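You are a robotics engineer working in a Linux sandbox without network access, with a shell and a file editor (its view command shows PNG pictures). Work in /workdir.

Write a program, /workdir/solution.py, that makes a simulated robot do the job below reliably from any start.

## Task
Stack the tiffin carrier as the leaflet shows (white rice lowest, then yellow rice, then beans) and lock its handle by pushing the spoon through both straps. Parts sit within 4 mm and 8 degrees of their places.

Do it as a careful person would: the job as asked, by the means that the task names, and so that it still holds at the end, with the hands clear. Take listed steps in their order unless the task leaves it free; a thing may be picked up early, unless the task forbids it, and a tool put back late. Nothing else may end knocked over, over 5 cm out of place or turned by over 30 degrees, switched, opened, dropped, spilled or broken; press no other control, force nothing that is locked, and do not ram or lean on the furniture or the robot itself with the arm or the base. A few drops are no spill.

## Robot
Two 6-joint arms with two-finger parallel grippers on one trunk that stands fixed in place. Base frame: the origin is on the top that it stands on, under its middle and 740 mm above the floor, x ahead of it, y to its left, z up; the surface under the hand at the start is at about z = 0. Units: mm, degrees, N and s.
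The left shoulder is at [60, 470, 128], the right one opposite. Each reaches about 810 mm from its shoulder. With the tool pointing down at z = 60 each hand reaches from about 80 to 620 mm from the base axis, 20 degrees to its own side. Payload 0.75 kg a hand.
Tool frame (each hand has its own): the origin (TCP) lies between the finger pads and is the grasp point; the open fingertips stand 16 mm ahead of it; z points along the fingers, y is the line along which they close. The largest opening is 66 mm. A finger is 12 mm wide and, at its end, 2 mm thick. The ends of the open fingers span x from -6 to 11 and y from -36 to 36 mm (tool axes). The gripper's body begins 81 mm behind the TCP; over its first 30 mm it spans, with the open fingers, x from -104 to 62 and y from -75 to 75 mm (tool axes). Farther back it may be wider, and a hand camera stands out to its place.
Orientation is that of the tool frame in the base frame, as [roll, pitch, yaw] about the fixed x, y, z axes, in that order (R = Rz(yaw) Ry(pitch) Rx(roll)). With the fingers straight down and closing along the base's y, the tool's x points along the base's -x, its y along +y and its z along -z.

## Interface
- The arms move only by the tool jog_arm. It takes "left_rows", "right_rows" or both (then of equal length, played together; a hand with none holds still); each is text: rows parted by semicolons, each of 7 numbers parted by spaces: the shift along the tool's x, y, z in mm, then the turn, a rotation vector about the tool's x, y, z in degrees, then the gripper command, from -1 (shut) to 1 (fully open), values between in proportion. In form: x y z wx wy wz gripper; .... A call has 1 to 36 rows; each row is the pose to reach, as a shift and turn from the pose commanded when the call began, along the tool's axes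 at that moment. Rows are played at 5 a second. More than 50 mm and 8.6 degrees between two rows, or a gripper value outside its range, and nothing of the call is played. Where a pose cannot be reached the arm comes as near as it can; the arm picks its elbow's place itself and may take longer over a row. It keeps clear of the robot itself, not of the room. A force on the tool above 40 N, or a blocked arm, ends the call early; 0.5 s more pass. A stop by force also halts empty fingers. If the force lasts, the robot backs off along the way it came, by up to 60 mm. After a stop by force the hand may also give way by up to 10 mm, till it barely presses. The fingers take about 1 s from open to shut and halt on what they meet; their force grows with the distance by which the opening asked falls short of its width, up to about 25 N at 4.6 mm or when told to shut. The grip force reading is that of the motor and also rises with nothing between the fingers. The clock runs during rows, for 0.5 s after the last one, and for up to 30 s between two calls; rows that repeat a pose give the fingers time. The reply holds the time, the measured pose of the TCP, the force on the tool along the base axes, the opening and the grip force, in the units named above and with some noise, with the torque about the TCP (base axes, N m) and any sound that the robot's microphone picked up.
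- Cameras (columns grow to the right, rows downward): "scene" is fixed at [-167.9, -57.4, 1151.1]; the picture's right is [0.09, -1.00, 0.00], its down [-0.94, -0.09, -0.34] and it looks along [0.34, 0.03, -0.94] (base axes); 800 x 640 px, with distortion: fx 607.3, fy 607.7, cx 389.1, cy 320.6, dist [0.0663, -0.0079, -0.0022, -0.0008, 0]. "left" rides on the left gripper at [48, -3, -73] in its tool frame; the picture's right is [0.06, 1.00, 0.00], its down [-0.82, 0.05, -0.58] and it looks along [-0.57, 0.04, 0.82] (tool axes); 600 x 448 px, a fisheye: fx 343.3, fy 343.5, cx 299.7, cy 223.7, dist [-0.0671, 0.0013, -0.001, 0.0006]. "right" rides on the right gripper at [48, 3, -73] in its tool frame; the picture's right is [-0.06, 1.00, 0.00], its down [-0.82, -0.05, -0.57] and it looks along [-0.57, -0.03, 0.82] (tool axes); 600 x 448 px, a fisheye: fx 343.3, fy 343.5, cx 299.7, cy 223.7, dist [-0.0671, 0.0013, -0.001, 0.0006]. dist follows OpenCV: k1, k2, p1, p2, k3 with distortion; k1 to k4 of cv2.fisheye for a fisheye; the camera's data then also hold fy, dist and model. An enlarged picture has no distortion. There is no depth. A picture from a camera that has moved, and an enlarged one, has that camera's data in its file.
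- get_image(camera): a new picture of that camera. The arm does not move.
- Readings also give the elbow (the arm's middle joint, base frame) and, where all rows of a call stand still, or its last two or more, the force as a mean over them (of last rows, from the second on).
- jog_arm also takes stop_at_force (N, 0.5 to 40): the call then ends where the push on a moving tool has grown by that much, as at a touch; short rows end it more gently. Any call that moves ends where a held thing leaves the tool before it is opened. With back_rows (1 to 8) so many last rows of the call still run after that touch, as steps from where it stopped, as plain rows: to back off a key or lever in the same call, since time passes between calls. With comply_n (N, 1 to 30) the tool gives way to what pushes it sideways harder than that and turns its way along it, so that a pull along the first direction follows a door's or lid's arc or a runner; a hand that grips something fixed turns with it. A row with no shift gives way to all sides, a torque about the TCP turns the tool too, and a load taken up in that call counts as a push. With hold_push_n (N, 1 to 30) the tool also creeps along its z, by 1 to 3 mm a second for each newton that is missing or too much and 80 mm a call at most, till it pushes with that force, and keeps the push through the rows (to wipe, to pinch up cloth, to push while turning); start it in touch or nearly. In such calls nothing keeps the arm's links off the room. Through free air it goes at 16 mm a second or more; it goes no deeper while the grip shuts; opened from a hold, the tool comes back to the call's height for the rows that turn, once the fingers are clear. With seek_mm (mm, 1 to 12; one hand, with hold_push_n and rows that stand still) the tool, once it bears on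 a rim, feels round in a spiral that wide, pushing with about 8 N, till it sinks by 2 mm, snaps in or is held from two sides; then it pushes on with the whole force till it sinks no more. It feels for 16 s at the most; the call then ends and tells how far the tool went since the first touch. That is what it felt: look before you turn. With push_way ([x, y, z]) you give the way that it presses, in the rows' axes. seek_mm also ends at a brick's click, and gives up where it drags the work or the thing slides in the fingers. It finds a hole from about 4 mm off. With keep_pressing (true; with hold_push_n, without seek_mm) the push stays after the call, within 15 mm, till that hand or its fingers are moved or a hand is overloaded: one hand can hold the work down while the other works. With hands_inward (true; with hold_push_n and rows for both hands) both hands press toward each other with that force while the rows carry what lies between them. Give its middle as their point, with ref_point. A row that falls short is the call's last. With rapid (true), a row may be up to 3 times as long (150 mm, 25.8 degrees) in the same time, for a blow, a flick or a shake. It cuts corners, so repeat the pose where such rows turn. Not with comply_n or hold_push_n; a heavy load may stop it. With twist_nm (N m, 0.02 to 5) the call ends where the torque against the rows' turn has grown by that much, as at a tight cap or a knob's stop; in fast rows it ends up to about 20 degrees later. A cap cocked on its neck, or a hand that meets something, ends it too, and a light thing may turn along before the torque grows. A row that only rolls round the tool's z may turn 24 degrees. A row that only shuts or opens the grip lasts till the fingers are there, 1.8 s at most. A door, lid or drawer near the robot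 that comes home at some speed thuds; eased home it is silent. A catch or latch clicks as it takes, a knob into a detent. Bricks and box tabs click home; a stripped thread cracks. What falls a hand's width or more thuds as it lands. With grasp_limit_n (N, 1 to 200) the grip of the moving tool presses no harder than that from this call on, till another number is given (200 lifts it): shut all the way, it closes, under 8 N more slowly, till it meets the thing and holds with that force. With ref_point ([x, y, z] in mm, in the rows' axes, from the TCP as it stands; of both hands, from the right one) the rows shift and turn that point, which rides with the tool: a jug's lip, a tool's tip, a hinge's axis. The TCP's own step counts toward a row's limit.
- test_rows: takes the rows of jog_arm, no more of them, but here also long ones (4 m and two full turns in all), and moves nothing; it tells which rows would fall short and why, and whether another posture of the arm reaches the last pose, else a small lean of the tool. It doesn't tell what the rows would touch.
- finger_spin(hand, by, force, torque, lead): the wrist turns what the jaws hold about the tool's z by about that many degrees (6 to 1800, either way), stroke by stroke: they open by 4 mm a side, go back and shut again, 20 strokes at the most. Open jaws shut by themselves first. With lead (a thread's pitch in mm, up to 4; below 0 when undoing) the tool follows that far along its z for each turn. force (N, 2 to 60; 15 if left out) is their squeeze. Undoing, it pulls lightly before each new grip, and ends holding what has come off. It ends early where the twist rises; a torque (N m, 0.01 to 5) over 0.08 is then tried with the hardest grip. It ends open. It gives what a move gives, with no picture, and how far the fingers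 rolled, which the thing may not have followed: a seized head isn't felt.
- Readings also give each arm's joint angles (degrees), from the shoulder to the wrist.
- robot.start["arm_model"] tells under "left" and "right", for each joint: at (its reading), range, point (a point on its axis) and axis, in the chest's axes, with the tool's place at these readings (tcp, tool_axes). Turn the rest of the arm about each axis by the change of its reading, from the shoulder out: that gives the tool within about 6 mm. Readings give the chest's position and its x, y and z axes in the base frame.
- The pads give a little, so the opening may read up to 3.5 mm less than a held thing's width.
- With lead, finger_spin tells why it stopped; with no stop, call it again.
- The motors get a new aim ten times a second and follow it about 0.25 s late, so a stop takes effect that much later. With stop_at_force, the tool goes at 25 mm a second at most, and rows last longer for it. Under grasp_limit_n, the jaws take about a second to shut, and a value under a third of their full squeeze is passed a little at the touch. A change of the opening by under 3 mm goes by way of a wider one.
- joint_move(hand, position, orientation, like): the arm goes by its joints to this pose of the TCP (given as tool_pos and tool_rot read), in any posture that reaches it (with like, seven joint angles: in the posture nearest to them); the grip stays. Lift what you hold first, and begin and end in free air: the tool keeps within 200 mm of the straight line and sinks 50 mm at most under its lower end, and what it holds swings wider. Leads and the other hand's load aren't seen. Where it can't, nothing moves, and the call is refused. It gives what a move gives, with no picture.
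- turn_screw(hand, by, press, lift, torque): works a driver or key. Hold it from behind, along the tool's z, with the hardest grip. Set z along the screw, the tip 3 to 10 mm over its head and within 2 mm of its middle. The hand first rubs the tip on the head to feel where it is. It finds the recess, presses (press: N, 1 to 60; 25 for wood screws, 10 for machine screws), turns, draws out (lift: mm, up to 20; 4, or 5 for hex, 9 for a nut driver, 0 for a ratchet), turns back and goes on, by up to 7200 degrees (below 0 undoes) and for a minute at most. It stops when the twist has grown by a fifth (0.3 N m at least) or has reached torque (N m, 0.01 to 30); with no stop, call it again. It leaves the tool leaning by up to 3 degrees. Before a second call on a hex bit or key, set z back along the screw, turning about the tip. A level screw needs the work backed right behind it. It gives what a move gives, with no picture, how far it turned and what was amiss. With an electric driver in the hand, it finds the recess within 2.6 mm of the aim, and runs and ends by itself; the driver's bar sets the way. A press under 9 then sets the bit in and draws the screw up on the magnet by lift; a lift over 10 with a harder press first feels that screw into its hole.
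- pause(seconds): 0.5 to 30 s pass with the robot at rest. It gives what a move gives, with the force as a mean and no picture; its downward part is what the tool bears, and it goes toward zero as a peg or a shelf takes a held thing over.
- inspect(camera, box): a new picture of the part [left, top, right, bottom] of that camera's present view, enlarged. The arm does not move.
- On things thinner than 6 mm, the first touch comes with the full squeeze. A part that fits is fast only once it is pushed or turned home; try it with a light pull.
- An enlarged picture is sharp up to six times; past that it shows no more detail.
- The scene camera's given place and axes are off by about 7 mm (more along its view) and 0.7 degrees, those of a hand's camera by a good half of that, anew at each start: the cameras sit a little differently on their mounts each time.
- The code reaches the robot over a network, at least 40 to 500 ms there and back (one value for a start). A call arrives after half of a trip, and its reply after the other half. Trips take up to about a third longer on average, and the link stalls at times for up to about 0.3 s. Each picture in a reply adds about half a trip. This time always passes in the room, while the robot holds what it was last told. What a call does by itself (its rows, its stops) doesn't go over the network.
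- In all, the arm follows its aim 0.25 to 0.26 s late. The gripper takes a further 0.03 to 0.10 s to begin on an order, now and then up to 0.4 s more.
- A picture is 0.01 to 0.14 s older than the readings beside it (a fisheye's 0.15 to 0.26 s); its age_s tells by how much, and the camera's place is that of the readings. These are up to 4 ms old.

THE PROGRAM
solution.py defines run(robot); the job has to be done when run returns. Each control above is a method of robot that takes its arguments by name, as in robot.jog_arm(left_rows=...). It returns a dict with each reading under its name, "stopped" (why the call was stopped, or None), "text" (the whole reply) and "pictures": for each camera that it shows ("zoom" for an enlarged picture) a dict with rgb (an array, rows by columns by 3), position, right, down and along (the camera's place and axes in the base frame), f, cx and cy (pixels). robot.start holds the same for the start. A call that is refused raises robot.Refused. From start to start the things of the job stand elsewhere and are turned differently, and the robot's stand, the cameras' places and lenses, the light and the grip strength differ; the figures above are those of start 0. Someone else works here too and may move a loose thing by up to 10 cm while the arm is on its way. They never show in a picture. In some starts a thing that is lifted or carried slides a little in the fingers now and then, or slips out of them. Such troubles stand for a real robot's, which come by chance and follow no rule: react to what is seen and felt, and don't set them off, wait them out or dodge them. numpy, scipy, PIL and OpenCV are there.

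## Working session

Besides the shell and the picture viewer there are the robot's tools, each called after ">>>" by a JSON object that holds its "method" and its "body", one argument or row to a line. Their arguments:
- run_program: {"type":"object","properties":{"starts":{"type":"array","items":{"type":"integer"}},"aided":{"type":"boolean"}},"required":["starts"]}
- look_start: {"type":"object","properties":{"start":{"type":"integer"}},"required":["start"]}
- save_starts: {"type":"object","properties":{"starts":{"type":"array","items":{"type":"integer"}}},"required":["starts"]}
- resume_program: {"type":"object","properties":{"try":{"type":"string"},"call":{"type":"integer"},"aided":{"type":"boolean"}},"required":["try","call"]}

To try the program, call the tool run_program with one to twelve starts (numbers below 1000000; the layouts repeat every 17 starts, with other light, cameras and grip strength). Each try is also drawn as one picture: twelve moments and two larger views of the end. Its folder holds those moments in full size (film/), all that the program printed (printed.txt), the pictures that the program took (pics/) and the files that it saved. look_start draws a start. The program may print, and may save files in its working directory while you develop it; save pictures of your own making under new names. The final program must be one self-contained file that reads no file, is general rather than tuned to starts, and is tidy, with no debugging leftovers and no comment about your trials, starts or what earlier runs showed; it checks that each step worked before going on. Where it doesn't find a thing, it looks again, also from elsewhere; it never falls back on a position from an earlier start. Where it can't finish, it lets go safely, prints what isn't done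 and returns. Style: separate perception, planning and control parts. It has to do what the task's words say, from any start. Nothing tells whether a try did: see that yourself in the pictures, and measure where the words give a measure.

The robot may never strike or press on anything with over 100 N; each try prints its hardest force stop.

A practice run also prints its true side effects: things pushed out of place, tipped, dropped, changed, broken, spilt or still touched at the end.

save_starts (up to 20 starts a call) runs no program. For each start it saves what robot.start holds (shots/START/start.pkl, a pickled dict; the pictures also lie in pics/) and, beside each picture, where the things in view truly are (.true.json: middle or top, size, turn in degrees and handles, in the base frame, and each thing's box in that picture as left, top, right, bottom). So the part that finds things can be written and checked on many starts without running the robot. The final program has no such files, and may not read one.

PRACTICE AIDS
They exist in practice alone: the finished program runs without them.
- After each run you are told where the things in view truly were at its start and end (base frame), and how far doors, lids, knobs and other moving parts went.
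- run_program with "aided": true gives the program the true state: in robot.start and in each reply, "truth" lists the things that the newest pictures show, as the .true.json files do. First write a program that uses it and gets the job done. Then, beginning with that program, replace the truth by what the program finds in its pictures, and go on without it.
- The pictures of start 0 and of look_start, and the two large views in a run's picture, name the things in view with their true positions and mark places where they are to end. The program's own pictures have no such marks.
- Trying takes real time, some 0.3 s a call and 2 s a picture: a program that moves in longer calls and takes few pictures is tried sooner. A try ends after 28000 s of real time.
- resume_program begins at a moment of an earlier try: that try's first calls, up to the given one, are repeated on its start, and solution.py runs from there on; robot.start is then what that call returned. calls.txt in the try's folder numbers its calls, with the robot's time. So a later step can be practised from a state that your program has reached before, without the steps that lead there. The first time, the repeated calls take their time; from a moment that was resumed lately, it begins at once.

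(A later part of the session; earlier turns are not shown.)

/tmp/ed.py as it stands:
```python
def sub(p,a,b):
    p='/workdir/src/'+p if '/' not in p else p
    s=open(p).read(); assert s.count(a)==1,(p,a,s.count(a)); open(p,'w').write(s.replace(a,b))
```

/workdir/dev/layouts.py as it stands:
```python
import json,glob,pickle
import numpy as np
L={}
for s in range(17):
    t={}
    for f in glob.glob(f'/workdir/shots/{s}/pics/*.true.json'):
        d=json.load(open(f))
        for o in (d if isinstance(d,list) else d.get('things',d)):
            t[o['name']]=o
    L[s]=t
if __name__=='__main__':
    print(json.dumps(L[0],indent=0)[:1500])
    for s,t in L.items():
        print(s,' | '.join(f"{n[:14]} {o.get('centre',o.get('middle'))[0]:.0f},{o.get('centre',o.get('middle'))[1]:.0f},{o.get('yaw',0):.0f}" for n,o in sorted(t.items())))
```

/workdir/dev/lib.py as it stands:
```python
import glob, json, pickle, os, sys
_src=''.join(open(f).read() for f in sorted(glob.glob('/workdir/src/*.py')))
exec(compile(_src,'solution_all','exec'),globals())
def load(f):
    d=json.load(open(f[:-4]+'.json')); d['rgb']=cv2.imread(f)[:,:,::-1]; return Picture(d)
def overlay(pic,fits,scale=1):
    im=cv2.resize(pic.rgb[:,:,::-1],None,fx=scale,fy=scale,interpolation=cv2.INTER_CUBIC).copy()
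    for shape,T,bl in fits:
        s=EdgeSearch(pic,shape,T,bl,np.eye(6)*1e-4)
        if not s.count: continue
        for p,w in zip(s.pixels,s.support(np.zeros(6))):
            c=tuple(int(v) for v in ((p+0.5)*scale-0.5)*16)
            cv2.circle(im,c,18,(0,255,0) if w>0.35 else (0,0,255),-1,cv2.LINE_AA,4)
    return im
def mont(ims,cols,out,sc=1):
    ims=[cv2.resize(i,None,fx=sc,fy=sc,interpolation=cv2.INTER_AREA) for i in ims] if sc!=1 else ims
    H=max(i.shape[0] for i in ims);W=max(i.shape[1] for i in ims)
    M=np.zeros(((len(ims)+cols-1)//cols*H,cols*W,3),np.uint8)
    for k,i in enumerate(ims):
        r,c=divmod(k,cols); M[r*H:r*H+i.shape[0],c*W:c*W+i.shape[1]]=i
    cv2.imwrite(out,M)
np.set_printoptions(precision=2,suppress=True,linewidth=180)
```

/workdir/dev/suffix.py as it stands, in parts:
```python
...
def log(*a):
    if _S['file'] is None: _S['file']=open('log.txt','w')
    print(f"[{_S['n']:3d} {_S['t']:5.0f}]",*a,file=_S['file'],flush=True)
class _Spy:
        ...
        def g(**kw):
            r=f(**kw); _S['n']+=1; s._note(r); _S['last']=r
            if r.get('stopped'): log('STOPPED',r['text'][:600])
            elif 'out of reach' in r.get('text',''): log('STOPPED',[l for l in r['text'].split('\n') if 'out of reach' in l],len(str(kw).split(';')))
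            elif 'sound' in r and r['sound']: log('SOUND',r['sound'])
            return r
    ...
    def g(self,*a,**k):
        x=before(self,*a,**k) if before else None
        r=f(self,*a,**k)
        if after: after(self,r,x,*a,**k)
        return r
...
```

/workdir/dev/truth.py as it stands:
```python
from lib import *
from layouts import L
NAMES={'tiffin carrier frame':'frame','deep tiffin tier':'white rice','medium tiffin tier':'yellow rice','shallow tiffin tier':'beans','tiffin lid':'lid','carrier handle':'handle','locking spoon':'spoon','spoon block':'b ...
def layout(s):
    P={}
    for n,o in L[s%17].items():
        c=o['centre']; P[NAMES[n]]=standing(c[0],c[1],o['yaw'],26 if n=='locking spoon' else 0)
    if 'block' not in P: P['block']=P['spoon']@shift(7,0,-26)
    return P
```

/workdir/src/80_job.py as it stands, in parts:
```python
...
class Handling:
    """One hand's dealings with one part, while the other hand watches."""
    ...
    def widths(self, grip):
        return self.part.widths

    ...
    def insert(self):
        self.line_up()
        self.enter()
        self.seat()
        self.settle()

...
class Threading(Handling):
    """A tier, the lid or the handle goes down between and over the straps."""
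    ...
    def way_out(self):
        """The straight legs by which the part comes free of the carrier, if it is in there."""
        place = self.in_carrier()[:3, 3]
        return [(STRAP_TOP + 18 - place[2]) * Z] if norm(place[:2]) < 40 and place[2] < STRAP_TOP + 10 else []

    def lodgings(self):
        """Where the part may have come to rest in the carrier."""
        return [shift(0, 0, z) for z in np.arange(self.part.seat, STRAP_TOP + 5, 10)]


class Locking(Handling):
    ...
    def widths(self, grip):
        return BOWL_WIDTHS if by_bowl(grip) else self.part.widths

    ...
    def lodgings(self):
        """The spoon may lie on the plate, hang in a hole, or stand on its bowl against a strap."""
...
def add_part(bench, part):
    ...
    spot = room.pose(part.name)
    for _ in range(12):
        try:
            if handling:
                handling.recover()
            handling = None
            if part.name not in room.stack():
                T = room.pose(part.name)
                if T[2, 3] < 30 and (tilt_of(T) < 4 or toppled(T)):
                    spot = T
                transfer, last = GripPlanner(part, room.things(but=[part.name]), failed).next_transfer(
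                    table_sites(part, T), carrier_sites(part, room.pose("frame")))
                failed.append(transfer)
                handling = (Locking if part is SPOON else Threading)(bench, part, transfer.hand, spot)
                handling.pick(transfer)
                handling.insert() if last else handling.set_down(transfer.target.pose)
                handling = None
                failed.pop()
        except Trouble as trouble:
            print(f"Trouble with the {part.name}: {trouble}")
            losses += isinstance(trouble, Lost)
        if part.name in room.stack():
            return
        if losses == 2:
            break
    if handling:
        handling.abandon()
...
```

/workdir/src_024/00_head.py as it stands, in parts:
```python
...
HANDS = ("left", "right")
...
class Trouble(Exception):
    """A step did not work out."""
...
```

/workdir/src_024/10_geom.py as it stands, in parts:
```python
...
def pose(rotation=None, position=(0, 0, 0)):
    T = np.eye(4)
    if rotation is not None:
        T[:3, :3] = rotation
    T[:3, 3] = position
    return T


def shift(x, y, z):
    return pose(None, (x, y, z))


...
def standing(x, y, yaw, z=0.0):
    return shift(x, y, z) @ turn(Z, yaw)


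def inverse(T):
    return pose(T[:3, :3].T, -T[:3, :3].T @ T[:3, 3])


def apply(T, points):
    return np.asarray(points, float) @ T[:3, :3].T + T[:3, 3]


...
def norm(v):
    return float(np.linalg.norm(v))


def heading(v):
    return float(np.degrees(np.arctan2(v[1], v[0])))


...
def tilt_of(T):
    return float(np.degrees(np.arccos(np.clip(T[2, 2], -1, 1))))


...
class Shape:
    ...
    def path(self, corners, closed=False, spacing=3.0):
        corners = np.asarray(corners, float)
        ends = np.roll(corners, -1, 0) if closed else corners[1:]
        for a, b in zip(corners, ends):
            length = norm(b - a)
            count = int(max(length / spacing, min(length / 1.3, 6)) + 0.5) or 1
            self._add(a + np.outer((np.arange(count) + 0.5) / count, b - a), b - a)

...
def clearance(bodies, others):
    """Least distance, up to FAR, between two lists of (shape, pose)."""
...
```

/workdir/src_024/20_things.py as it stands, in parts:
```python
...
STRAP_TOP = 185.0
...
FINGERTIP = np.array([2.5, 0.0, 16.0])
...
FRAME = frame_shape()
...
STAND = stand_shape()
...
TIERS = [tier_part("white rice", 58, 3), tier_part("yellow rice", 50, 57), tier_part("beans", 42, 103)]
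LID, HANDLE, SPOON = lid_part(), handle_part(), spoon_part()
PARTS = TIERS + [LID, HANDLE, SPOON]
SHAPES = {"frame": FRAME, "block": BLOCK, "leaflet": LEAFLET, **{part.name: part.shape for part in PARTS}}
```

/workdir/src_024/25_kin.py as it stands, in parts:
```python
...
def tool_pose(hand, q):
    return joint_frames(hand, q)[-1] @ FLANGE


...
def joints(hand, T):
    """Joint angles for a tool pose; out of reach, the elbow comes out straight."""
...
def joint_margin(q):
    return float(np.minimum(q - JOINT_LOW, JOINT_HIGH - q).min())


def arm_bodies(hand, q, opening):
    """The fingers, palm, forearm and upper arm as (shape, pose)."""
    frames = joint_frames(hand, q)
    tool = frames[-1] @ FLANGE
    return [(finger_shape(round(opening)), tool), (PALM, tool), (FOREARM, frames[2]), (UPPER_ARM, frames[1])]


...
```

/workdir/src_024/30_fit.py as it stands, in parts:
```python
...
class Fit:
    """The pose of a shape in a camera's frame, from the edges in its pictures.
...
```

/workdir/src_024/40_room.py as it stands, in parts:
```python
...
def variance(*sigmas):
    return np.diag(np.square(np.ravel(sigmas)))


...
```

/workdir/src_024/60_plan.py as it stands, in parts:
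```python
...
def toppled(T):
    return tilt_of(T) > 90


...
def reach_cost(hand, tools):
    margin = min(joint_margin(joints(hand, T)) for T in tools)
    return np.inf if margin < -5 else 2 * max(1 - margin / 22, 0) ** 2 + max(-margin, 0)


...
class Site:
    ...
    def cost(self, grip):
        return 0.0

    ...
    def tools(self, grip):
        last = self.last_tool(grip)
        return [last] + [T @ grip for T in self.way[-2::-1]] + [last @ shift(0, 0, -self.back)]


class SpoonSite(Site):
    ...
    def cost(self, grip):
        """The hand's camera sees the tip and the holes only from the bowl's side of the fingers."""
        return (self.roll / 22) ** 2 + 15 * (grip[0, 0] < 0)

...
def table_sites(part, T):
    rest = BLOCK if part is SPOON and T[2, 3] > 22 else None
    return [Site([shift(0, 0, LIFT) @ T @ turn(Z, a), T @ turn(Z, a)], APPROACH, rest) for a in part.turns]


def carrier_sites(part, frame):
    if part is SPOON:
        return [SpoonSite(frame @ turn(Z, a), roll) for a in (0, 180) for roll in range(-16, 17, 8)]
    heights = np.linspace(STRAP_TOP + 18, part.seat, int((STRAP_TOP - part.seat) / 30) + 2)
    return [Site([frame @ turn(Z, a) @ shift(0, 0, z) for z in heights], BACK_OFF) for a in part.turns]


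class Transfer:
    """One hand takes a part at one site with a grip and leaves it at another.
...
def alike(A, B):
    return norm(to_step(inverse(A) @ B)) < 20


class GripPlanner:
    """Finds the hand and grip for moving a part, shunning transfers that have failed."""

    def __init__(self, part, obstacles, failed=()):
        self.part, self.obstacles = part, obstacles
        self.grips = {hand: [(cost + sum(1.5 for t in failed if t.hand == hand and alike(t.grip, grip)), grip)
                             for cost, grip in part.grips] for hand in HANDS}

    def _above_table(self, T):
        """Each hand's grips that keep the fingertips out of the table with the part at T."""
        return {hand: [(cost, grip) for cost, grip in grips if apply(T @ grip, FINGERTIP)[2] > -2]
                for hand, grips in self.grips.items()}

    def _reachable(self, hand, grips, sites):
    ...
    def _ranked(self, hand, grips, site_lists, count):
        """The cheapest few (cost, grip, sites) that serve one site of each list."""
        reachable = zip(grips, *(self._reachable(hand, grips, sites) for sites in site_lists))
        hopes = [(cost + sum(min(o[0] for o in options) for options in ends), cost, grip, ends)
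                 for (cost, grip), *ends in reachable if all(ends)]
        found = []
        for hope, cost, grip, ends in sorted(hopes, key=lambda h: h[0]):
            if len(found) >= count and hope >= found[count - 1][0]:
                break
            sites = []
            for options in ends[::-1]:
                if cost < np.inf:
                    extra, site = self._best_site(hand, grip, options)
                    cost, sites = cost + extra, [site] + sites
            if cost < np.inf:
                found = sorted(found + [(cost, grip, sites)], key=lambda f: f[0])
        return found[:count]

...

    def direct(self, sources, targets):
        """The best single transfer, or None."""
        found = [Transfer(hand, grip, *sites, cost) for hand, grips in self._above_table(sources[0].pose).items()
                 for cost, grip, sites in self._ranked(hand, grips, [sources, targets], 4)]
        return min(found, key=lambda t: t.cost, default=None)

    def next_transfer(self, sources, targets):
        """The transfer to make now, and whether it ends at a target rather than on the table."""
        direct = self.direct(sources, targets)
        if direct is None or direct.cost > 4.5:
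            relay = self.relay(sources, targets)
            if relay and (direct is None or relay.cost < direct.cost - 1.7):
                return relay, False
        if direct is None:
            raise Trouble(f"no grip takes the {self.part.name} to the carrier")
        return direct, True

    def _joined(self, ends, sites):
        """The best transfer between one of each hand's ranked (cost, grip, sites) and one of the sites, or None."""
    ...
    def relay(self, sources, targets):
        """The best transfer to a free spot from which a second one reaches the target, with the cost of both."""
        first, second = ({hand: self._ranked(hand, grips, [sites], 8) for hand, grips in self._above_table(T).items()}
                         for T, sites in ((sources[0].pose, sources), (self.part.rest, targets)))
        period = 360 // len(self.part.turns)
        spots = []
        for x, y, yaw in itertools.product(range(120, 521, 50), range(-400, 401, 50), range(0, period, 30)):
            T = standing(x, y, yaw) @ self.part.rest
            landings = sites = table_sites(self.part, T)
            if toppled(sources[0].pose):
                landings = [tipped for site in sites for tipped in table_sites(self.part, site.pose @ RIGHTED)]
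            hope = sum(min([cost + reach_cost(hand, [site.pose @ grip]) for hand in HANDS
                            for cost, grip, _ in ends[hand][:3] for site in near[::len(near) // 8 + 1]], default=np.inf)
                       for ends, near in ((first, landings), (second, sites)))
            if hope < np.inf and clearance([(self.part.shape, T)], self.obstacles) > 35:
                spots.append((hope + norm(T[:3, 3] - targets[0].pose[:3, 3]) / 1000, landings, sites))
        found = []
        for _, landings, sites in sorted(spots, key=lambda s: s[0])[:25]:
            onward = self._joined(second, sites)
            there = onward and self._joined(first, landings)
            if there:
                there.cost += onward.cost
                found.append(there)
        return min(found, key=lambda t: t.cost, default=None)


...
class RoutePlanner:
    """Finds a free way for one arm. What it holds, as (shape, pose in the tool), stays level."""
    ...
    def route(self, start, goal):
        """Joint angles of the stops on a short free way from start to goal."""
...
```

```bash
cd /workdir/dev; time python3 t_plan.py 0 1 2 3 4 5 6 7 8 > /tmp/plan_a.txt & cd /workdir/dev; python3 t_plan.py 9 10 11 12 13 14 15 16 > /tmp/plan_b.txt; wait; cat /tmp/plan_a.txt /tmp/plan_b.txt
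```

```text
0 26s whi:r c0.3 tilt0 m36/22 r2(0s) | yel:l c3.7 tilt8 m40/5 r2(1s) | bea:r c0.1 tilt0 m30/25 r2(0s) | lid:r c2.6 tilt0 m29/23 r2(1s) | han:l c0.9 tilt18 m45/14 r2(1s) | spo:r c8.4 tilt4 m19/36[41. -7.] r2(0s)
1 19s whi:l c1.2 tilt0 m24/8 r2(0s) | yel:l c0.8 tilt0 m36/10 r2(0s) | bea:l c0.4 tilt8 m29/23 r2(1s) | lid:r c8.4 tilt40 m27/13 RELAY r c3.4 tilt0 m42/39 then l c3.4 tilt8 m23/14 r2(0s) | han:l c0.5 tilt11 m30/15 r2(0s) | spo:- RELAY r c8.0 tilt20 m28/30[44. -9.] then l c7.0 tilt0 m21/36[41. -7.] r1(0s)
2 20s whi:l c0.9 tilt0 m14/18 r2(1s) | yel:l c0.3 tilt0 m27/19 r2(0s) | bea:l c0.1 tilt0 m38/20 r2(1s) | lid:l c3.9 tilt16 m15/43 r2(0s) | han:l c0.1 tilt8 m25/25 r2(0s) | spo:- RELAY r c7.6 tilt12 m23/31[43. -9.] then l c7.0 tilt0 m26/40[41. -7.] r2(2s)
3 29s whi:l c6.5 tilt32 m29/25 RELAY r c4.5 tilt0 m47/38 then l c4.5 tilt32 m33/21 r2(0s) | yel:l c4.0 tilt24 m21/12 r2(0s) | bea:l c2.7 tilt24 m34/18 r2(0s) | lid:r c4.9 tilt24 m30/23 r2(0s) | han:l c3.1 tilt33 m12/20 r2(0s) | spo:r c5.6 tilt8 m19/41[ 40. -10.] r2(0s)
4 21s whi:l c2.8 tilt0 m17/7 r2(0s) | yel:l c0.7 tilt0 m45/11 r2(0s) | bea:l c0.4 tilt8 m31/24 r2(0s) | lid:r c5.2 tilt24 m30/17 RELAY r c3.2 tilt0 m23/45 then l c3.2 tilt8 m25/17 r2(0s) | han:l c0.4 tilt11 m23/16 r2(0s) | spo:- RELAY r c7.0 tilt8 m25/35[ 40. -10.] then l c7.0 tilt4 m28/40[41. -7.] r2(1s)
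5 37s whi:r c5.3 tilt32 m44/15 RELAY r c0.4 tilt0 m49/53 then l c0.4 tilt0 m36/18 r2(1s) | yel:l c0.3 tilt0 m45/20 r2(1s) | bea:l c0.1 tilt0 m35/21 r2(1s) | lid:r c4.8 tilt24 m28/23 r2(0s) | han:l c0.1 tilt0 m47/18 r2(0s) | spo:r c5.5 tilt8 m22/35[ 40. -10.] r1(0s)
6 26s whi:- RELAY r c0.4 tilt0 m45/30 then l c0.4 tilt0 m44/16 r2(1s) | yel:l c0.3 tilt0 m37/18 r2(0s) | bea:l c0.1 tilt0 m31/20 r2(0s) | lid:- RELAY r c2.7 tilt0 m34/25 then l c2.7 tilt0 m23/18 r2(0s) | han:l c1.3 tilt22 m18/20 r2(1s) | spo:- RELAY r c11.7 tilt16 m25/29[ 6. -6.] then l c7.0 tilt0 m21/40[41. -7.] r1(0s)
7 21s whi:l c2.3 tilt0 m40/0 r2(0s) | yel:l c1.3 tilt0 m34/9 r2(0s) | bea:l c0.5 tilt8 m27/22 r2(1s) | lid:r c5.4 tilt24 m33/10 RELAY r c3.7 tilt0 m35/43 then l c3.7 tilt8 m23/12 r2(0s) | han:l c0.5 tilt16 m31/17 r2(0s) | spo:r c8.3 tilt8 m20/42[ 40. -10.] r1(0s)
8 33s whi:l c3.0 tilt0 m17/21 r2(2s) | yel:l c0.3 tilt0 m42/22 r2(0s) | bea:l c0.1 tilt0 m34/26 r2(0s) | lid:r c10.4 tilt40 m27/5 RELAY r c2.6 tilt0 m29/26 then l c2.6 tilt0 m23/28 r4(3s) | han:l c0.0 tilt0 m33/23 r3(3s) | spo:r c7.6 tilt20 m13/48[38. -9.] r2(0s)
9 32s whi:r c0.7 tilt0 m47/13 r2(0s) | yel:- RELAY l c0.4 tilt0 m24/32 then r c0.4 tilt0 m26/15 r2(0s) | bea:l c9.0 tilt40 m27/4 RELAY l c0.2 tilt0 m43/32 then r c0.2 tilt0 m31/17 r2(1s) | lid:r c3.2 tilt8 m32/21 r2(0s) | han:r c0.6 tilt18 m18/26 r2(0s) | spo:r c5.5 tilt8 m31/30[ 40. -10.] r2(2s)
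10 28s whi:l c2.0 tilt0 m21/19 r4(3s) | yel:l c0.3 tilt0 m26/21 r2(0s) | bea:l c3.6 tilt24 m17/52 r2(0s) | lid:r c4.1 tilt16 m41/16 r2(1s) | han:l c0.0 tilt0 m44/20 r2(1s) | spo:r c5.5 tilt8 m30/44[ 40. -10.] r1(0s)
11 29s whi:l c0.4 tilt0 m22/24 r2(0s) | yel:l c0.3 tilt0 m44/26 r2(0s) | bea:l c0.1 tilt0 m32/27 r2(1s) | lid:l c7.9 tilt40 m9/54 RELAY r c2.6 tilt0 m46/24 then l c2.6 tilt0 m40/27 r2(1s) | han:l c0.0 tilt0 m46/23 r2(0s) | spo:- RELAY r c7.0 tilt8 m29/26[ 40. -10.] then l c7.0 tilt4 m31/39[41. -7.] r2(1s)
12 20s whi:l c0.5 tilt0 m31/16 r2(0s) | yel:l c0.3 tilt0 m48/18 r2(0s) | bea:l c0.1 tilt0 m45/20 r2(1s) | lid:r c2.6 tilt0 m26/20 r2(0s) | han:l c0.2 tilt8 m43/21 r2(0s) | spo:r c5.6 tilt8 m29/21[ 40. -10.] r2(0s)
13 29s whi:l c7.5 tilt40 m18/9 RELAY r c5.6 tilt0 m49/36 then l c5.6 tilt40 m25/9 r2(0s) | yel:l c11.5 tilt32 m39/-2 RELAY l c5.5 tilt0 m34/36 then l c5.5 tilt40 m27/12 r2(0s) | bea:l c4.7 tilt40 m11/19 r2(0s) | lid:r c13.8 tilt40 m22/12 RELAY r c7.0 tilt0 m40/28 then l c7.0 tilt40 m22/18 r2(0s) | han:l c4.1 tilt33 m7/9 r2(0s) | spo:- RELAY r c12.7 tilt28 m25/30[45. -8.] then l c8.5 tilt16 m27/42[40. -6.] r2(1s)
14 33s whi:l c0.5 tilt0 m22/22 r2(0s) | yel:l c0.3 tilt0 m26/23 r2(0s) | bea:l c0.1 tilt0 m32/25 r2(1s) | lid:r c5.2 tilt24 m28/20 RELAY r c2.6 tilt0 m37/45 then l c2.6 tilt0 m24/23 r3(2s) | han:l c0.1 tilt0 m30/18 r2(1s) | spo:- RELAY r c13.7 tilt16 m28/35[-34.  -6.] then l c7.9 tilt4 m27/19[41. -7.] r4(4s)
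15 29s whi:l c0.3 tilt0 m24/23 r2(1s) | yel:l c1.1 tilt0 m24/26 r2(1s) | bea:l c0.1 tilt0 m46/28 r2(1s) | lid:r c6.5 tilt32 m25/12 RELAY r c2.6 tilt0 m29/37 then l c2.6 tilt0 m34/30 r2(1s) | han:l c0.0 tilt0 m41/26 r2(0s) | spo:- RELAY r c10.0 tilt20 m22/26[44. -9.] then l c7.0 tilt0 m29/40[41. -7.] r2(1s)
16 24s whi:r c5.6 tilt40 m43/12 r2(0s) | yel:l c4.3 tilt24 m14/12 r2(0s) | bea:l c2.3 tilt16 m36/7 r2(1s) | lid:r c4.8 tilt24 m25/23 r2(0s) | han:l c1.7 tilt29 m27/17 r2(0s) | spo:r c5.5 tilt8 m32/48[ 40. -10.] r1(0s)
real	3m53.351s
user	3m51.194s
sys	0m0.064s
```

```bash
cd /workdir/dev; cat > /tmp/t111.py <<'E'
import sys; sys.path.insert(0,'/workdir/dev')
from lib import *
fits,_=pickle.load(open('/workdir/runs/024_start111/log.pkl','rb'))
f=[f for f in fits if f['n']==335][0]
P=f['poses']; h='right'
tool=tool_pose(h,f['joints'][h]); grip=inverse(P['spoon'])@tool
print(apply(grip,FINGERTIP),tilt_of(grip))
for site in carrier_sites(SPOON,P['frame']):
    rc=reach_cost(h,site.tools(grip))
    if rc<np.inf:
        out=[]
        for T,op in [(T,SPOON.opening) for T in site.tools(grip)]+[(site.tools(grip)[0],5)]:
            b=arm_bodies(h,joints(h,T),op)
            c={n:clearance(b,[(SHAPES[n],P[n])]) for n in P if n!='spoon'}; c['stand']=clearance(b,[(STAND,np.eye(4))])
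            n=min(c,key=c.get); out.append(f'{n[:3]}{c[n]:.1f}')
        print(site.roll,round(rc,1),site.cost(grip),out)
E
python3 /tmp/t111.py
```

```text
[ 37.92  -0.01 -10.96] 175.8400936298933
-16 0 0.5289256198347108 ['han4.7', 'han9.3', 'han33.7', 'han45.0', 'han45.0', 'han45.0', 'fra14.7', 'han1.6']
-8 0 0.1322314049586777 ['han4.7', 'han9.3', 'han33.7', 'han45.0', 'han45.0', 'han45.0', 'fra14.7', 'han1.6']
0 0 0.0 ['han4.7', 'han9.3', 'han34.1', 'han45.0', 'han45.0', 'han45.0', 'fra14.7', 'han1.6']
8 0.0 0.1322314049586777 ['han4.7', 'han9.3', 'han34.1', 'han45.0', 'han45.0', 'han45.0', 'fra14.7', 'han1.6']
16 0.9 0.5289256198347108 ['han4.7', 'han9.3', 'han34.2', 'han45.0', 'han45.0', 'han45.0', 'fra14.7', 'han1.6']
```

```bash
cd /workdir; cat > /tmp/e1.py <<'E'
import sys; sys.path.insert(0,'/tmp')
from ed import sub
sub('60_plan.py','''    def direct(self, sources, targets):
        """The best single transfer, or None."""
        found = [Transfer(hand, grip, *sites, cost) for hand, grips in self._above_table(sources[0].pose).items()
                 for cost, grip, sites in self._ranked(hand, grips, [sources, targets], 4)]
        return min(found, key=lambda t: t.cost, default=None)

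    def next_transfer(self, sources, targets):
        """The transfer to make now, and whether it ends at a target rather than on the table."""
        direct = self.direct(sources, targets)
        if direct is None or direct.cost > 4.5:
            relay = self.relay(sources, targets)
            if relay and (direct is None or relay.cost < direct.cost - 1.7):
                return relay, False
        if direct is None:
            raise Trouble(f"no grip takes the {self.part.name} to the carrier")
        return direct, True
''','''    def _route_cost(self, transfer):
        """A way with many corners is a narrow one, and may be shut when things lie a little otherwise."""
        hand, grip = transfer.hand, transfer.grip
        planner = RoutePlanner(hand, self.part.widths[0], self.obstacles, (self.part.shape, inverse(grip)))
        try:
            stops = planner.route(*(joints(hand, site.way[0] @ grip) for site in (transfer.source, transfer.target)))
        except NoWay:
            return 12
        return 0.8 * max(len(stops) - 2, 0)

    def _cheapest(self, plans):
        """The cost and the first transfer of the best plan, which is a list of transfers."""
        best = (np.inf, None)
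        for cost, plan in sorted(((sum(t.cost for t in plan), plan) for plan in plans), key=lambda p: p[0]):
            for transfer in plan[::-1]:
                if cost < best[0]:
                    cost += self._route_cost(transfer)
            best = min(best, (cost, plan[0]), key=lambda p: p[0])
        return best

    def direct(self, sources, targets):
        """The best way to do it with a single transfer."""
        return self._cheapest([Transfer(hand, grip, *sites, cost)]
                              for hand, grips in self._above_table(sources[0].pose).items()
                              for cost, grip, sites in self._ranked(hand, grips, [sources, targets], 4))

    def next_transfer(self, sources, targets):
        """The transfer to make now, and whether it ends at a target rather than on the table."""
        cost, direct = self.direct(sources, targets)
        if cost > 4.5:
            relay_cost, relay = self.relay(sources, targets)
            if relay_cost < cost - 1.7:
                return relay, False
        if direct is None:
            raise Trouble(f"no grip takes the {self.part.name} to the carrier")
        return direct, True
''')
sub('60_plan.py','''        """The best transfer to a free spot from which a second one reaches the target, with the cost of both."""''',
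'''        """The best way to do it with a transfer to a free spot, and a second one from there."""''')
sub('60_plan.py','''        found = []
        for _, landings, sites in sorted(spots, key=lambda s: s[0])[:25]:
            onward = self._joined(second, sites)
            there = onward and self._joined(first, landings)
            if there:
                there.cost += onward.cost
                found.append(there)
        return min(found, key=lambda t: t.cost, default=None)
''','''        plans = []
        for _, landings, sites in sorted(spots, key=lambda s: s[0])[:25]:
            onward = self._joined(second, sites)
            there = onward and self._joined(first, landings)
            if there:
                plans.append([there, Transfer(onward.hand, onward.grip, onward.target, onward.source, onward.cost)])
        return self._cheapest(plans)
''')
E
grep -n "Transfer(" src/60_plan.py; cat /tmp/ed.py
```

```text
160:        found = [Transfer(hand, grip, *sites, cost) for hand, grips in self._above_table(sources[0].pose).items()
183:                        transfer = Transfer(hand, grip, end, site, cost + extra)
def sub(p,a,b):
    p='/workdir/src/'+p if '/' not in p else p
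    s=open(p).read(); assert s.count(a)==1,(p,a,s.count(a)); open(p,'w').write(s.replace(a,b))
```

```bash
cd /workdir; sed -i 's/plans.append(\[there, Transfer(onward.hand, onward.grip, onward.target, onward.source, onward.cost)\])/plans.append([there, onward])/' /tmp/e1.py; python3 /tmp/e1.py
cat > dev/t_plan.py <<'E'
from truth import *
import time
def desc(c,t,part):
    a=joints(t.hand,t.source.pose@t.grip); b=joints(t.hand,t.target.way[0]@t.grip)
    return f"{t.hand[0]} c{c:.1f} t{180-tilt_of(t.grip):.0f} m{joint_margin(a):.0f}/{joint_margin(b):.0f}"+(str(apply(t.grip,FINGERTIP)[::2].round()) if part is SPOON else '')+(f' R{rc:.1f}' if (rc:=gp._route_cost(t)) else '')
for s in map(int,sys.argv[1:]):
    P=layout(s); out=[]; t0=time.time()
    for part in PARTS:
        ob=[(SHAPES[n],T) for n,T in P.items() if n!=part.name]+[(STAND,np.eye(4))]
        gp=GripPlanner(part,ob)
        src,tg=table_sites(part,P[part.name]),carrier_sites(part,P['frame'])
        c,t=gp.direct(src,tg); txt=part.name[:3]+':'+(desc(c,t,part) if t else '-')
        if c>4.5:
            cr,r=gp.relay(src,tg)
            if cr<c-1.7:
                txt+=' RELAY '+desc(cr,r,part)+str(r.target.pose[:2,3].round())
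                c,t=gp.direct(table_sites(part,r.target.pose),tg); txt+=' then '+desc(c,t,part)
        P[part.name]=(t.target.pose if t else P['frame']@shift(0,0,part.seat))
        out.append(txt)
    print(s,f'{time.time()-t0:.0f}s',' | '.join(out),flush=True)
E
cd dev; python3 t_plan.py 0 1 2 3 4 5 6 7 8 > /tmp/plan_a2.txt & cd /workdir/dev; python3 t_plan.py 9 10 11 12 13 14 15 16 > /tmp/plan_b2.txt; wait; cat /tmp/plan_a2.txt /tmp/plan_b2.txt
```

```text
0 29s whi:r c0.3 t0 m36/22 | yel:l c3.7 t8 m40/5 | bea:r c0.1 t0 m30/25 | lid:r c2.6 t0 m29/23 | han:l c0.9 t18 m45/14 | spo:r c8.4 t4 m19/36[41. -7.]
1 24s whi:l c1.2 t0 m24/8 | yel:l c0.8 t0 m36/10 | bea:l c0.4 t8 m29/23 | lid:r c8.4 t40 m27/13 RELAY r c3.4 t0 m42/39[270. -50.] then l c3.4 t8 m23/14 | han:l c0.5 t11 m30/15 | spo:- RELAY r c8.0 t20 m28/30[44. -9.][220.   0.] then l c7.0 t0 m21/36[41. -7.]
2 28s whi:l c0.9 t0 m14/18 | yel:l c0.3 t0 m27/19 | bea:l c0.1 t0 m38/20 | lid:l c3.9 t16 m15/43 | han:l c0.1 t8 m25/25 | spo:- RELAY r c7.6 t12 m23/31[43. -9.][220.   0.] then l c7.0 t0 m26/40[41. -7.]
3 38s whi:l c6.5 t32 m29/25 RELAY r c4.5 t0 m47/38[170. -50.] then l c4.5 t32 m33/21 | yel:l c4.0 t24 m21/12 | bea:l c2.7 t24 m34/18 | lid:r c4.9 t24 m30/23 | han:l c3.1 t33 m12/20 | spo:r c5.6 t8 m19/41[ 40. -10.]
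4 29s whi:l c2.8 t0 m17/7 | yel:l c0.7 t0 m45/11 | bea:l c0.4 t8 m31/24 | lid:r c5.2 t24 m30/17 RELAY r c3.2 t0 m23/45[170. -50.] then l c3.2 t8 m25/17 | han:l c0.4 t11 m23/16 | spo:- RELAY r c7.0 t8 m25/35[ 40. -10.][220.  50.] then l c7.0 t4 m28/40[41. -7.]
5 68s whi:r c5.3 t40 m24/42 RELAY r c0.4 t0 m49/53[170. -50.] then l c0.4 t0 m36/18 | yel:l c0.3 t0 m45/20 | bea:l c0.1 t0 m35/21 | lid:r c4.8 t24 m28/23 | han:l c0.1 t0 m47/18 | spo:r c5.5 t8 m22/35[ 40. -10.]
6 33s whi:- RELAY r c0.4 t0 m45/30[120. 100.] then l c0.4 t0 m44/16 | yel:l c0.3 t0 m37/18 | bea:l c0.1 t0 m31/20 | lid:- RELAY r c2.7 t0 m34/25[320.   0.] then l c2.7 t0 m23/18 | han:l c1.3 t22 m18/20 | spo:- RELAY r c11.7 t16 m25/29[ 6. -6.][220.   0.] then l c7.0 t0 m21/40[41. -7.]
7 42s whi:l c2.3 t0 m40/0 | yel:l c1.3 t0 m34/9 | bea:l c0.5 t8 m27/22 | lid:r c5.4 t24 m33/10 RELAY r c3.7 t0 m35/45[170. -50.] then l c3.7 t8 m25/12 | han:l c0.5 t16 m31/17 | spo:r c8.3 t8 m20/42[ 40. -10.]
8 77s whi:l c3.0 t0 m17/21 | yel:l c0.3 t0 m42/22 | bea:l c0.1 t0 m34/26 | lid:r c10.4 t40 m27/5 RELAY r c2.8 t8 m35/23[120. 100.] then l c2.6 t0 m42/28 | han:l c0.1 t8 m29/32 | spo:r c7.6 t20 m13/48[38. -9.]
9 41s whi:r c0.7 t0 m47/13 | yel:- RELAY l c0.4 t0 m24/32[270. -50.] then r c0.4 t0 m26/15 | bea:l c9.0 t40 m27/4 RELAY l c0.2 t0 m43/32[270. -50.] then r c0.2 t0 m31/17 | lid:r c3.2 t8 m32/21 | han:r c0.6 t18 m18/26 | spo:r c5.5 t8 m31/30[ 40. -10.]
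10 40s whi:l c3.6 t0 m21/19 R1.6 | yel:l c0.3 t0 m26/21 | bea:l c3.6 t24 m17/52 | lid:r c4.1 t16 m41/16 | han:l c0.0 t0 m44/20 | spo:r c5.5 t8 m30/44[ 40. -10.]
11 37s whi:l c0.4 t0 m22/24 | yel:l c0.3 t0 m44/26 | bea:l c0.1 t0 m32/27 | lid:l c7.9 t40 m9/54 RELAY r c2.6 t0 m46/24[220.  50.] then l c2.6 t0 m40/27 | han:l c0.0 t0 m46/23 | spo:- RELAY r c7.0 t8 m29/26[ 40. -10.][320.  50.] then l c7.0 t4 m31/39[41. -7.]
12 25s whi:l c0.5 t0 m31/16 | yel:l c0.3 t0 m48/18 | bea:l c0.1 t0 m45/20 | lid:r c2.6 t0 m26/20 | han:l c0.2 t8 m43/21 | spo:r c5.6 t8 m29/21[ 40. -10.]
13 49s whi:l c7.7 t40 m18/5 RELAY r c5.6 t0 m49/36[370. -50.] then l c5.6 t40 m25/9 | yel:l c11.5 t32 m39/-2 RELAY l c5.5 t0 m34/36[520. 350.] then l c5.5 t40 m27/12 | bea:l c4.7 t40 m11/19 | lid:r c13.8 t40 m22/12 RELAY r c7.0 t0 m40/28[370. -50.] then l c7.0 t40 m22/18 | han:l c4.1 t33 m7/9 | spo:- RELAY r c12.7 t28 m25/30[45. -8.][270.   0.] then l c8.5 t16 m27/42[40. -6.]
14 96s whi:l c0.5 t0 m22/22 | yel:l c0.3 t0 m26/23 | bea:l c0.1 t0 m32/25 | lid:r c5.2 t24 m28/20 RELAY r c3.1 t0 m37/49[ 120. -100.] then l c3.1 t8 m21/32 | han:l c0.1 t0 m30/18 | spo:- RELAY r c16.4 t16 m28/48[-34.  -6.][ 220. -100.] then l c10.6 t0 m14/11[41. -7.] R1.6
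15 41s whi:l c0.3 t0 m24/23 | yel:l c1.1 t0 m24/26 | bea:l c0.1 t0 m46/28 | lid:r c6.5 t32 m25/12 RELAY r c2.6 t0 m29/37[170.   0.] then l c2.6 t0 m34/30 | han:l c0.0 t0 m41/26 | spo:- RELAY r c10.0 t20 m22/26[44. -9.][220.   0.] then l c7.0 t0 m29/40[41. -7.]
16 31s whi:r c5.6 t40 m43/12 | yel:l c4.3 t24 m14/12 | bea:l c2.3 t16 m36/7 | lid:r c4.8 t24 m25/23 | han:l c1.7 t29 m27/17 | spo:r c5.5 t8 m32/48[ 40. -10.]
```

```bash
cd /workdir; diff -q src src_024; cd dev; cat > /tmp/t14.py <<'E'
import sys; sys.path.insert(0,'/workdir/dev')
from truth import *
s=int(sys.argv[1]); P=layout(s)
print({n:(T[:2,3].round(),round(heading(T[:3,0]))) for n,T in P.items()})
for part in PARTS[:-1]: P[part.name]=P['frame']@shift(0,0,part.seat)
part=SPOON
ob=[(SHAPES[n],T) for n,T in P.items() if n!=part.name]+[(STAND,np.eye(4))]
self=GripPlanner(part,ob); sources,targets=table_sites(part,P['spoon']),carrier_sites(part,P['frame'])
first, second = ({hand: self._ranked(hand, grips, [sites], 8) for hand, grips in self._above_table(T).items()}
                 for T, sites in ((sources[0].pose, sources), (self.part.rest, targets)))
for e in (first,second):
    for h in HANDS: print(h,[(round(c,1),apply(g,FINGERTIP)[0].round(),round(180-tilt_of(g)),round(g[0,0])) for c,g,_ in e[h]])
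spots=[]
for x, y, yaw in itertools.product(range(120, 521, 50), range(-400, 401, 50), range(0, 360, 30)):
    T = standing(x, y, yaw) @ self.part.rest
    landings = sites = table_sites(self.part, T)
    hope = sum(min([cost + reach_cost(hand, [site.pose @ grip]) for hand in HANDS
                    for cost, grip, _ in ends[hand][:3] for site in near[::len(near) // 8 + 1]], default=np.inf)
               for ends, near in ((first, landings), (second, sites)))
    if hope < np.inf and clearance([(self.part.shape, T)], self.obstacles) > 35:
        spots.append((hope + norm(T[:3, 3] - targets[0].pose[:3, 3]) / 1000, landings, sites,(x,y,yaw)))
print(len(spots))
for k,(hope,landings,sites,d) in enumerate(sorted(spots,key=lambda s:s[0])[:90]):
    onward=self._joined(second,sites); there=onward and self._joined(first,landings)
    if there: print(k,d,round(hope,1),there.hand[0],round(there.cost,1),onward.hand[0],round(onward.cost,1),self._route_cost(onward) if there.cost+onward.cost<18 else '')
E
timeout 500 python3 /tmp/t14.py 14
```

```text
Files src/60_plan.py and src_024/60_plan.py differ
{'frame': (array([270.,  76.]), 2), 'white rice': (array([ 152., -121.]), 12), 'yellow rice': (array([224., 399.]), -159), 'beans': (array([131., 236.]), 103), 'lid': (array([ 315., -336.]), -93), 'handle': (array([432., 122.]), -178), 'spoon': (array([ 183., -333.]), -69), 'leaflet': (array([ 563., -216.]), -92), 'block': (array([ 185., -340.]), -69)}
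left []
right [(5.6, np.float64(-34.0), 16, 1), (np.float64(6.3), np.float64(-35.0), 0, 1), (6.4, np.float64(-34.0), 16, -1), (np.float64(6.5), np.float64(8.0), 32, 1), (np.float64(6.5), np.float64(6.0), 16, 1), (6.8, np.float64(-32.0), 32, 1), (np.float64(7.2), np.float64(-35.0), 0, -1), (np.float64(7.4), np.float64(8.0), 32, -1)]
left [(np.float64(7.7), np.float64(41.0), 4, 1), (np.float64(8.0), np.float64(41.0), 0, 1), (np.float64(9.5), np.float64(41.0), 4, 1), (np.float64(9.9), np.float64(42.0), 8, 1), (np.float64(19.0), np.float64(80.0), 8, 1), (np.float64(20.0), np.float64(81.0), 16, 1), (np.float64(23.5), np.float64(41.0), 4, -1), (np.float64(24.1), np.float64(42.0), 8, -1)]
right []
66
1 (220, -50, 150) 13.6 r 5.8 l 13.0 
5 (170, -50, 120) 13.6 r 5.8 l 7.9 1.6
7 (120, 150, 120) 13.6 r 14.6 l 8.0 
8 (270, -50, 180) 13.7 r 8.0 l 18.9 
9 (420, 50, 90) 13.7 r 9.0 l 11.1 
11 (220, -50, 330) 13.7 r 9.9 l 19.4 
15 (120, -100, 30) 13.9 r 7.9 l 8.2 1.6
16 (120, -100, 60) 13.9 r 5.9 l 8.1 12
18 (170, -100, 90) 14.0 r 6.2 l 8.1 12
19 (220, -100, 120) 14.0 r 5.8 l 8.7 2.4000000000000004
21 (170, -100, 30) 14.1 r 5.7 l 9.4 1.6
22 (220, -100, 150) 14.2 r 5.7 l 9.0 1.6
25 (120, -100, 210) 14.3 r 6.3 l 11.7 
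26 (120, 100, 90) 14.3 r 10.5 l 8.0 
28 (420, 50, 60) 14.3 r 9.1 l 8.2 0.0
29 (120, 150, 90) 14.3 r 9.9 l 7.7 2.4000000000000004
30 (120, 0, 90) 14.3 r 11.8 l 22.4 
33 (170, -100, 0) 14.4 r 6.3 l 11.8 
34 (170, -100, 60) 14.5 r 6.6 l 8.2 12
36 (170, 200, 60) 14.5 r 10.2 l 7.7 1.6
37 (170, -100, 210) 14.5 r 6.1 l 11.5 1.6
38 (220, -100, 180) 14.6 r 5.7 l 14.8 
40 (270, -100, 150) 14.6 r 5.7 l 20.0 
41 (120, -100, 240) 14.6 r 6.3 l 10.8 12
43 (120, -100, 90) 14.7 r 6.8 l 10.7 1.6
44 (420, 100, 90) 14.8 r 10.0 l 8.5 
46 (120, 200, 90) 14.9 r 10.4 l 7.7 
50 (170, -100, 330) 15.1 r 7.2 l 11.0 
51 (170, -100, 240) 15.5 r 13.4 l 11.0 
52 (170, -50, 300) 15.6 r 7.8 l 9.9 0.8
55 (120, -150, 90) 16.1 r 7.0 l 10.5 1.6
```

```bash
cd /workdir; cat > /tmp/e2.py <<'E'
import sys; sys.path.insert(0,'/tmp')
from ed import sub
sub('60_plan.py','''        self.part, self.obstacles = part, obstacles
        self.grips = {hand: [(cost + sum(1.5 for t in failed if t.hand == hand and alike(t.grip, grip)), grip)
                             for cost, grip in part.grips] for hand in HANDS}

    def _above_table(self, T):
        """Each hand's grips that keep the fingertips out of the table with the part at T."""
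        return {hand: [(cost, grip) for cost, grip in grips if apply(T @ grip, FINGERTIP)[2] > -2]
                for hand, grips in self.grips.items()}
''','''        self.part, self.obstacles, self.failed = part, obstacles, failed

    def _grips(self, hand, T, failed):
        """The (cost, grip) that keep the fingertips out of the table with the part at T."""
        return [(cost + sum(1.5 for t in failed if t.hand == hand and alike(t.grip, grip)), grip)
                for cost, grip in self.part.grips if apply(T @ grip, FINGERTIP)[2] > -2]
''')
sub('60_plan.py','''        return self._cheapest([Transfer(hand, grip, *sites, cost)]
                              for hand, grips in self._above_table(sources[0].pose).items()
                              for cost, grip, sites in self._ranked(hand, grips, [sources, targets], 4))
''','''        return self._cheapest([Transfer(hand, grip, *sites, cost)] for hand in HANDS for cost, grip, sites in
                              self._ranked(hand, self._grips(hand, sources[0].pose, self.failed), [sources, targets], 4))
''')
sub('60_plan.py','''        first, second = ({hand: self._ranked(hand, grips, [sites], 8) for hand, grips in self._above_table(T).items()}
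                         for T, sites in ((sources[0].pose, sources), (self.part.rest, targets)))
''','''        first, second = ({hand: self._ranked(hand, self._grips(hand, T, failed), [sites], 8) for hand in HANDS}
                         for T, sites, failed in ((sources[0].pose, sources, self.failed), (self.part.rest, targets, ())))
''')
sub('60_plan.py','shunning transfers that have failed."""','shunning transfers that have failed from where it lies."""')
sub('80_job.py','''                failed.pop()
''','''                failed.clear()
''')
sub('80_job.py','''                if T[2, 3] < 30 and (tilt_of(T) < 4 or toppled(T)):
''','''                if T[2, 3] < 30 and (tilt_of(T) < 4 or toppled(T)) and norm((T - room.pose("frame"))[:2, 3]) > 110:
''')
sub('80_job.py','if norm(place[:2]) < 40 and place[2] < STRAP_TOP + 10 else []','if norm(place[:2]) < 75 and place[2] < STRAP_TOP + 10 else []')
sub('80_job.py','''        """Where the part may have come to rest in the carrier."""
        return [shift(0, 0, z) for z in np.arange(self.part.seat, STRAP_TOP + 5, 10)]
''','''        """Where the part may have come to rest in the carrier: caught on the straps, or askew on what is below."""
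        seat = self.part.seat
        askew = itertools.product(range(-90, 91, 15), range(0, 360 // len(self.part.turns), 30))
        return ([shift(0, 0, z) for z in np.arange(seat, STRAP_TOP + 5, 10)]
                + [standing(0, y, yaw, seat + 2) for y, yaw in askew])
''')
E
python3 /tmp/e2.py; cat > /tmp/t117.py <<'E'
import sys,time; sys.path.insert(0,'/workdir/dev')
from lib import *
d='/workdir/runs/024_start117'
fits,_=pickle.load(open(d+'/log.pkl','rb'))
ns=[int(l.split()[0]) for l in open(d+'/calls.txt') if 'inspect' in l]
m=dict(zip(ns,sorted(glob.glob(d+'/pics/*_zoom.png'))))
print([(f['n'],f['hand'],f['name']) for f in fits if 55<f['n']<75],m[65],m[66])
f=[f for f in fits if f['n']==56][0]
pic=load(m[66]); back=inverse(f['cam']); F=f['poses']['frame']
part=TIERS[0]
class H: pass
h=H(); h.part=part
res=[]; t0=time.time()
for G in Threading.lodgings(h):
    g=Fit([pic],part.shape,back@F@G,Handling.LODGED+variance(2,2,2,1,1,1),[(FRAME,back@F,0.6)])
    T=inverse(back@F)@g.T
    res.append((round(g.quality,2),g.count,G[:3,3],round(heading(G[:3,0])),T[:3,3].round(),round(heading(T[:3,0])),round(tilt_of(T))))
print(time.time()-t0,len(res))
for r in sorted(res,key=lambda r:-r[0])[:12]: print(*r)
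E
python3 /tmp/t117.py
```

```text
[(56, 'right', 'frame'), (57, 'left', 'white rice'), (59, 'left', 'white rice'), (73, 'left', 'frame')] /workdir/runs/024_start117/pics/080_zoom.png /workdir/runs/024_start117/pics/081_zoom.png
12.602253675460815 97
0.51 326 [ 0. 30.  5.] 0 [ 5. 26.  6.] 3 0
0.5 325 [ 0. 15.  5.] 0 [ 5. 26.  6.] 3 0
0.5 325 [ 0. 45.  5.] 0 [ 6. 27.  5.] 3 1
0.48 325 [ 0.  0. 13.] 0 [ 4. 25.  7.] 3 0
0.44 319 [ 0. 15.  5.] 30 [ 5. 26.  6.] 28 0
0.44 319 [ 0. 30.  5.] 30 [ 5. 26.  6.] 28 0
0.44 316 [ 0. 45.  5.] 30 [ 6. 27.  5.] 26 0
0.43 347 [ 0. 30.  5.] 60 [ 5. 26.  6.] 45 0
0.42 345 [ 0. 15.  5.] 60 [ 5. 26.  6.] 43 0
0.41 342 [ 0. 45.  5.] 60 [ 6. 27.  5.] 50 0
0.35 370 [ 0. 15.  5.] 150 [ 5. 26.  6.] 151 1
0.35 398 [ 0. 30.  5.] 120 [ 5. 26.  6.] 114 1
```

```bash
cd /workdir; cat >> /tmp/t117.py <<'E'
g=Fit([pic],part.shape,back@F@standing(0,30,0,5),Handling.LODGED+variance(2,2,2,1,1,1),[(FRAME,back@F,0.6)])
im=overlay(pic,[(part.shape,g.T,[(FRAME,back@F,0.6)])])
mont([im,cv2.imread(m[65])],2,'/tmp/o117.png')
E
python3 /tmp/t117.py >/dev/null
```

```text
(no output)
```

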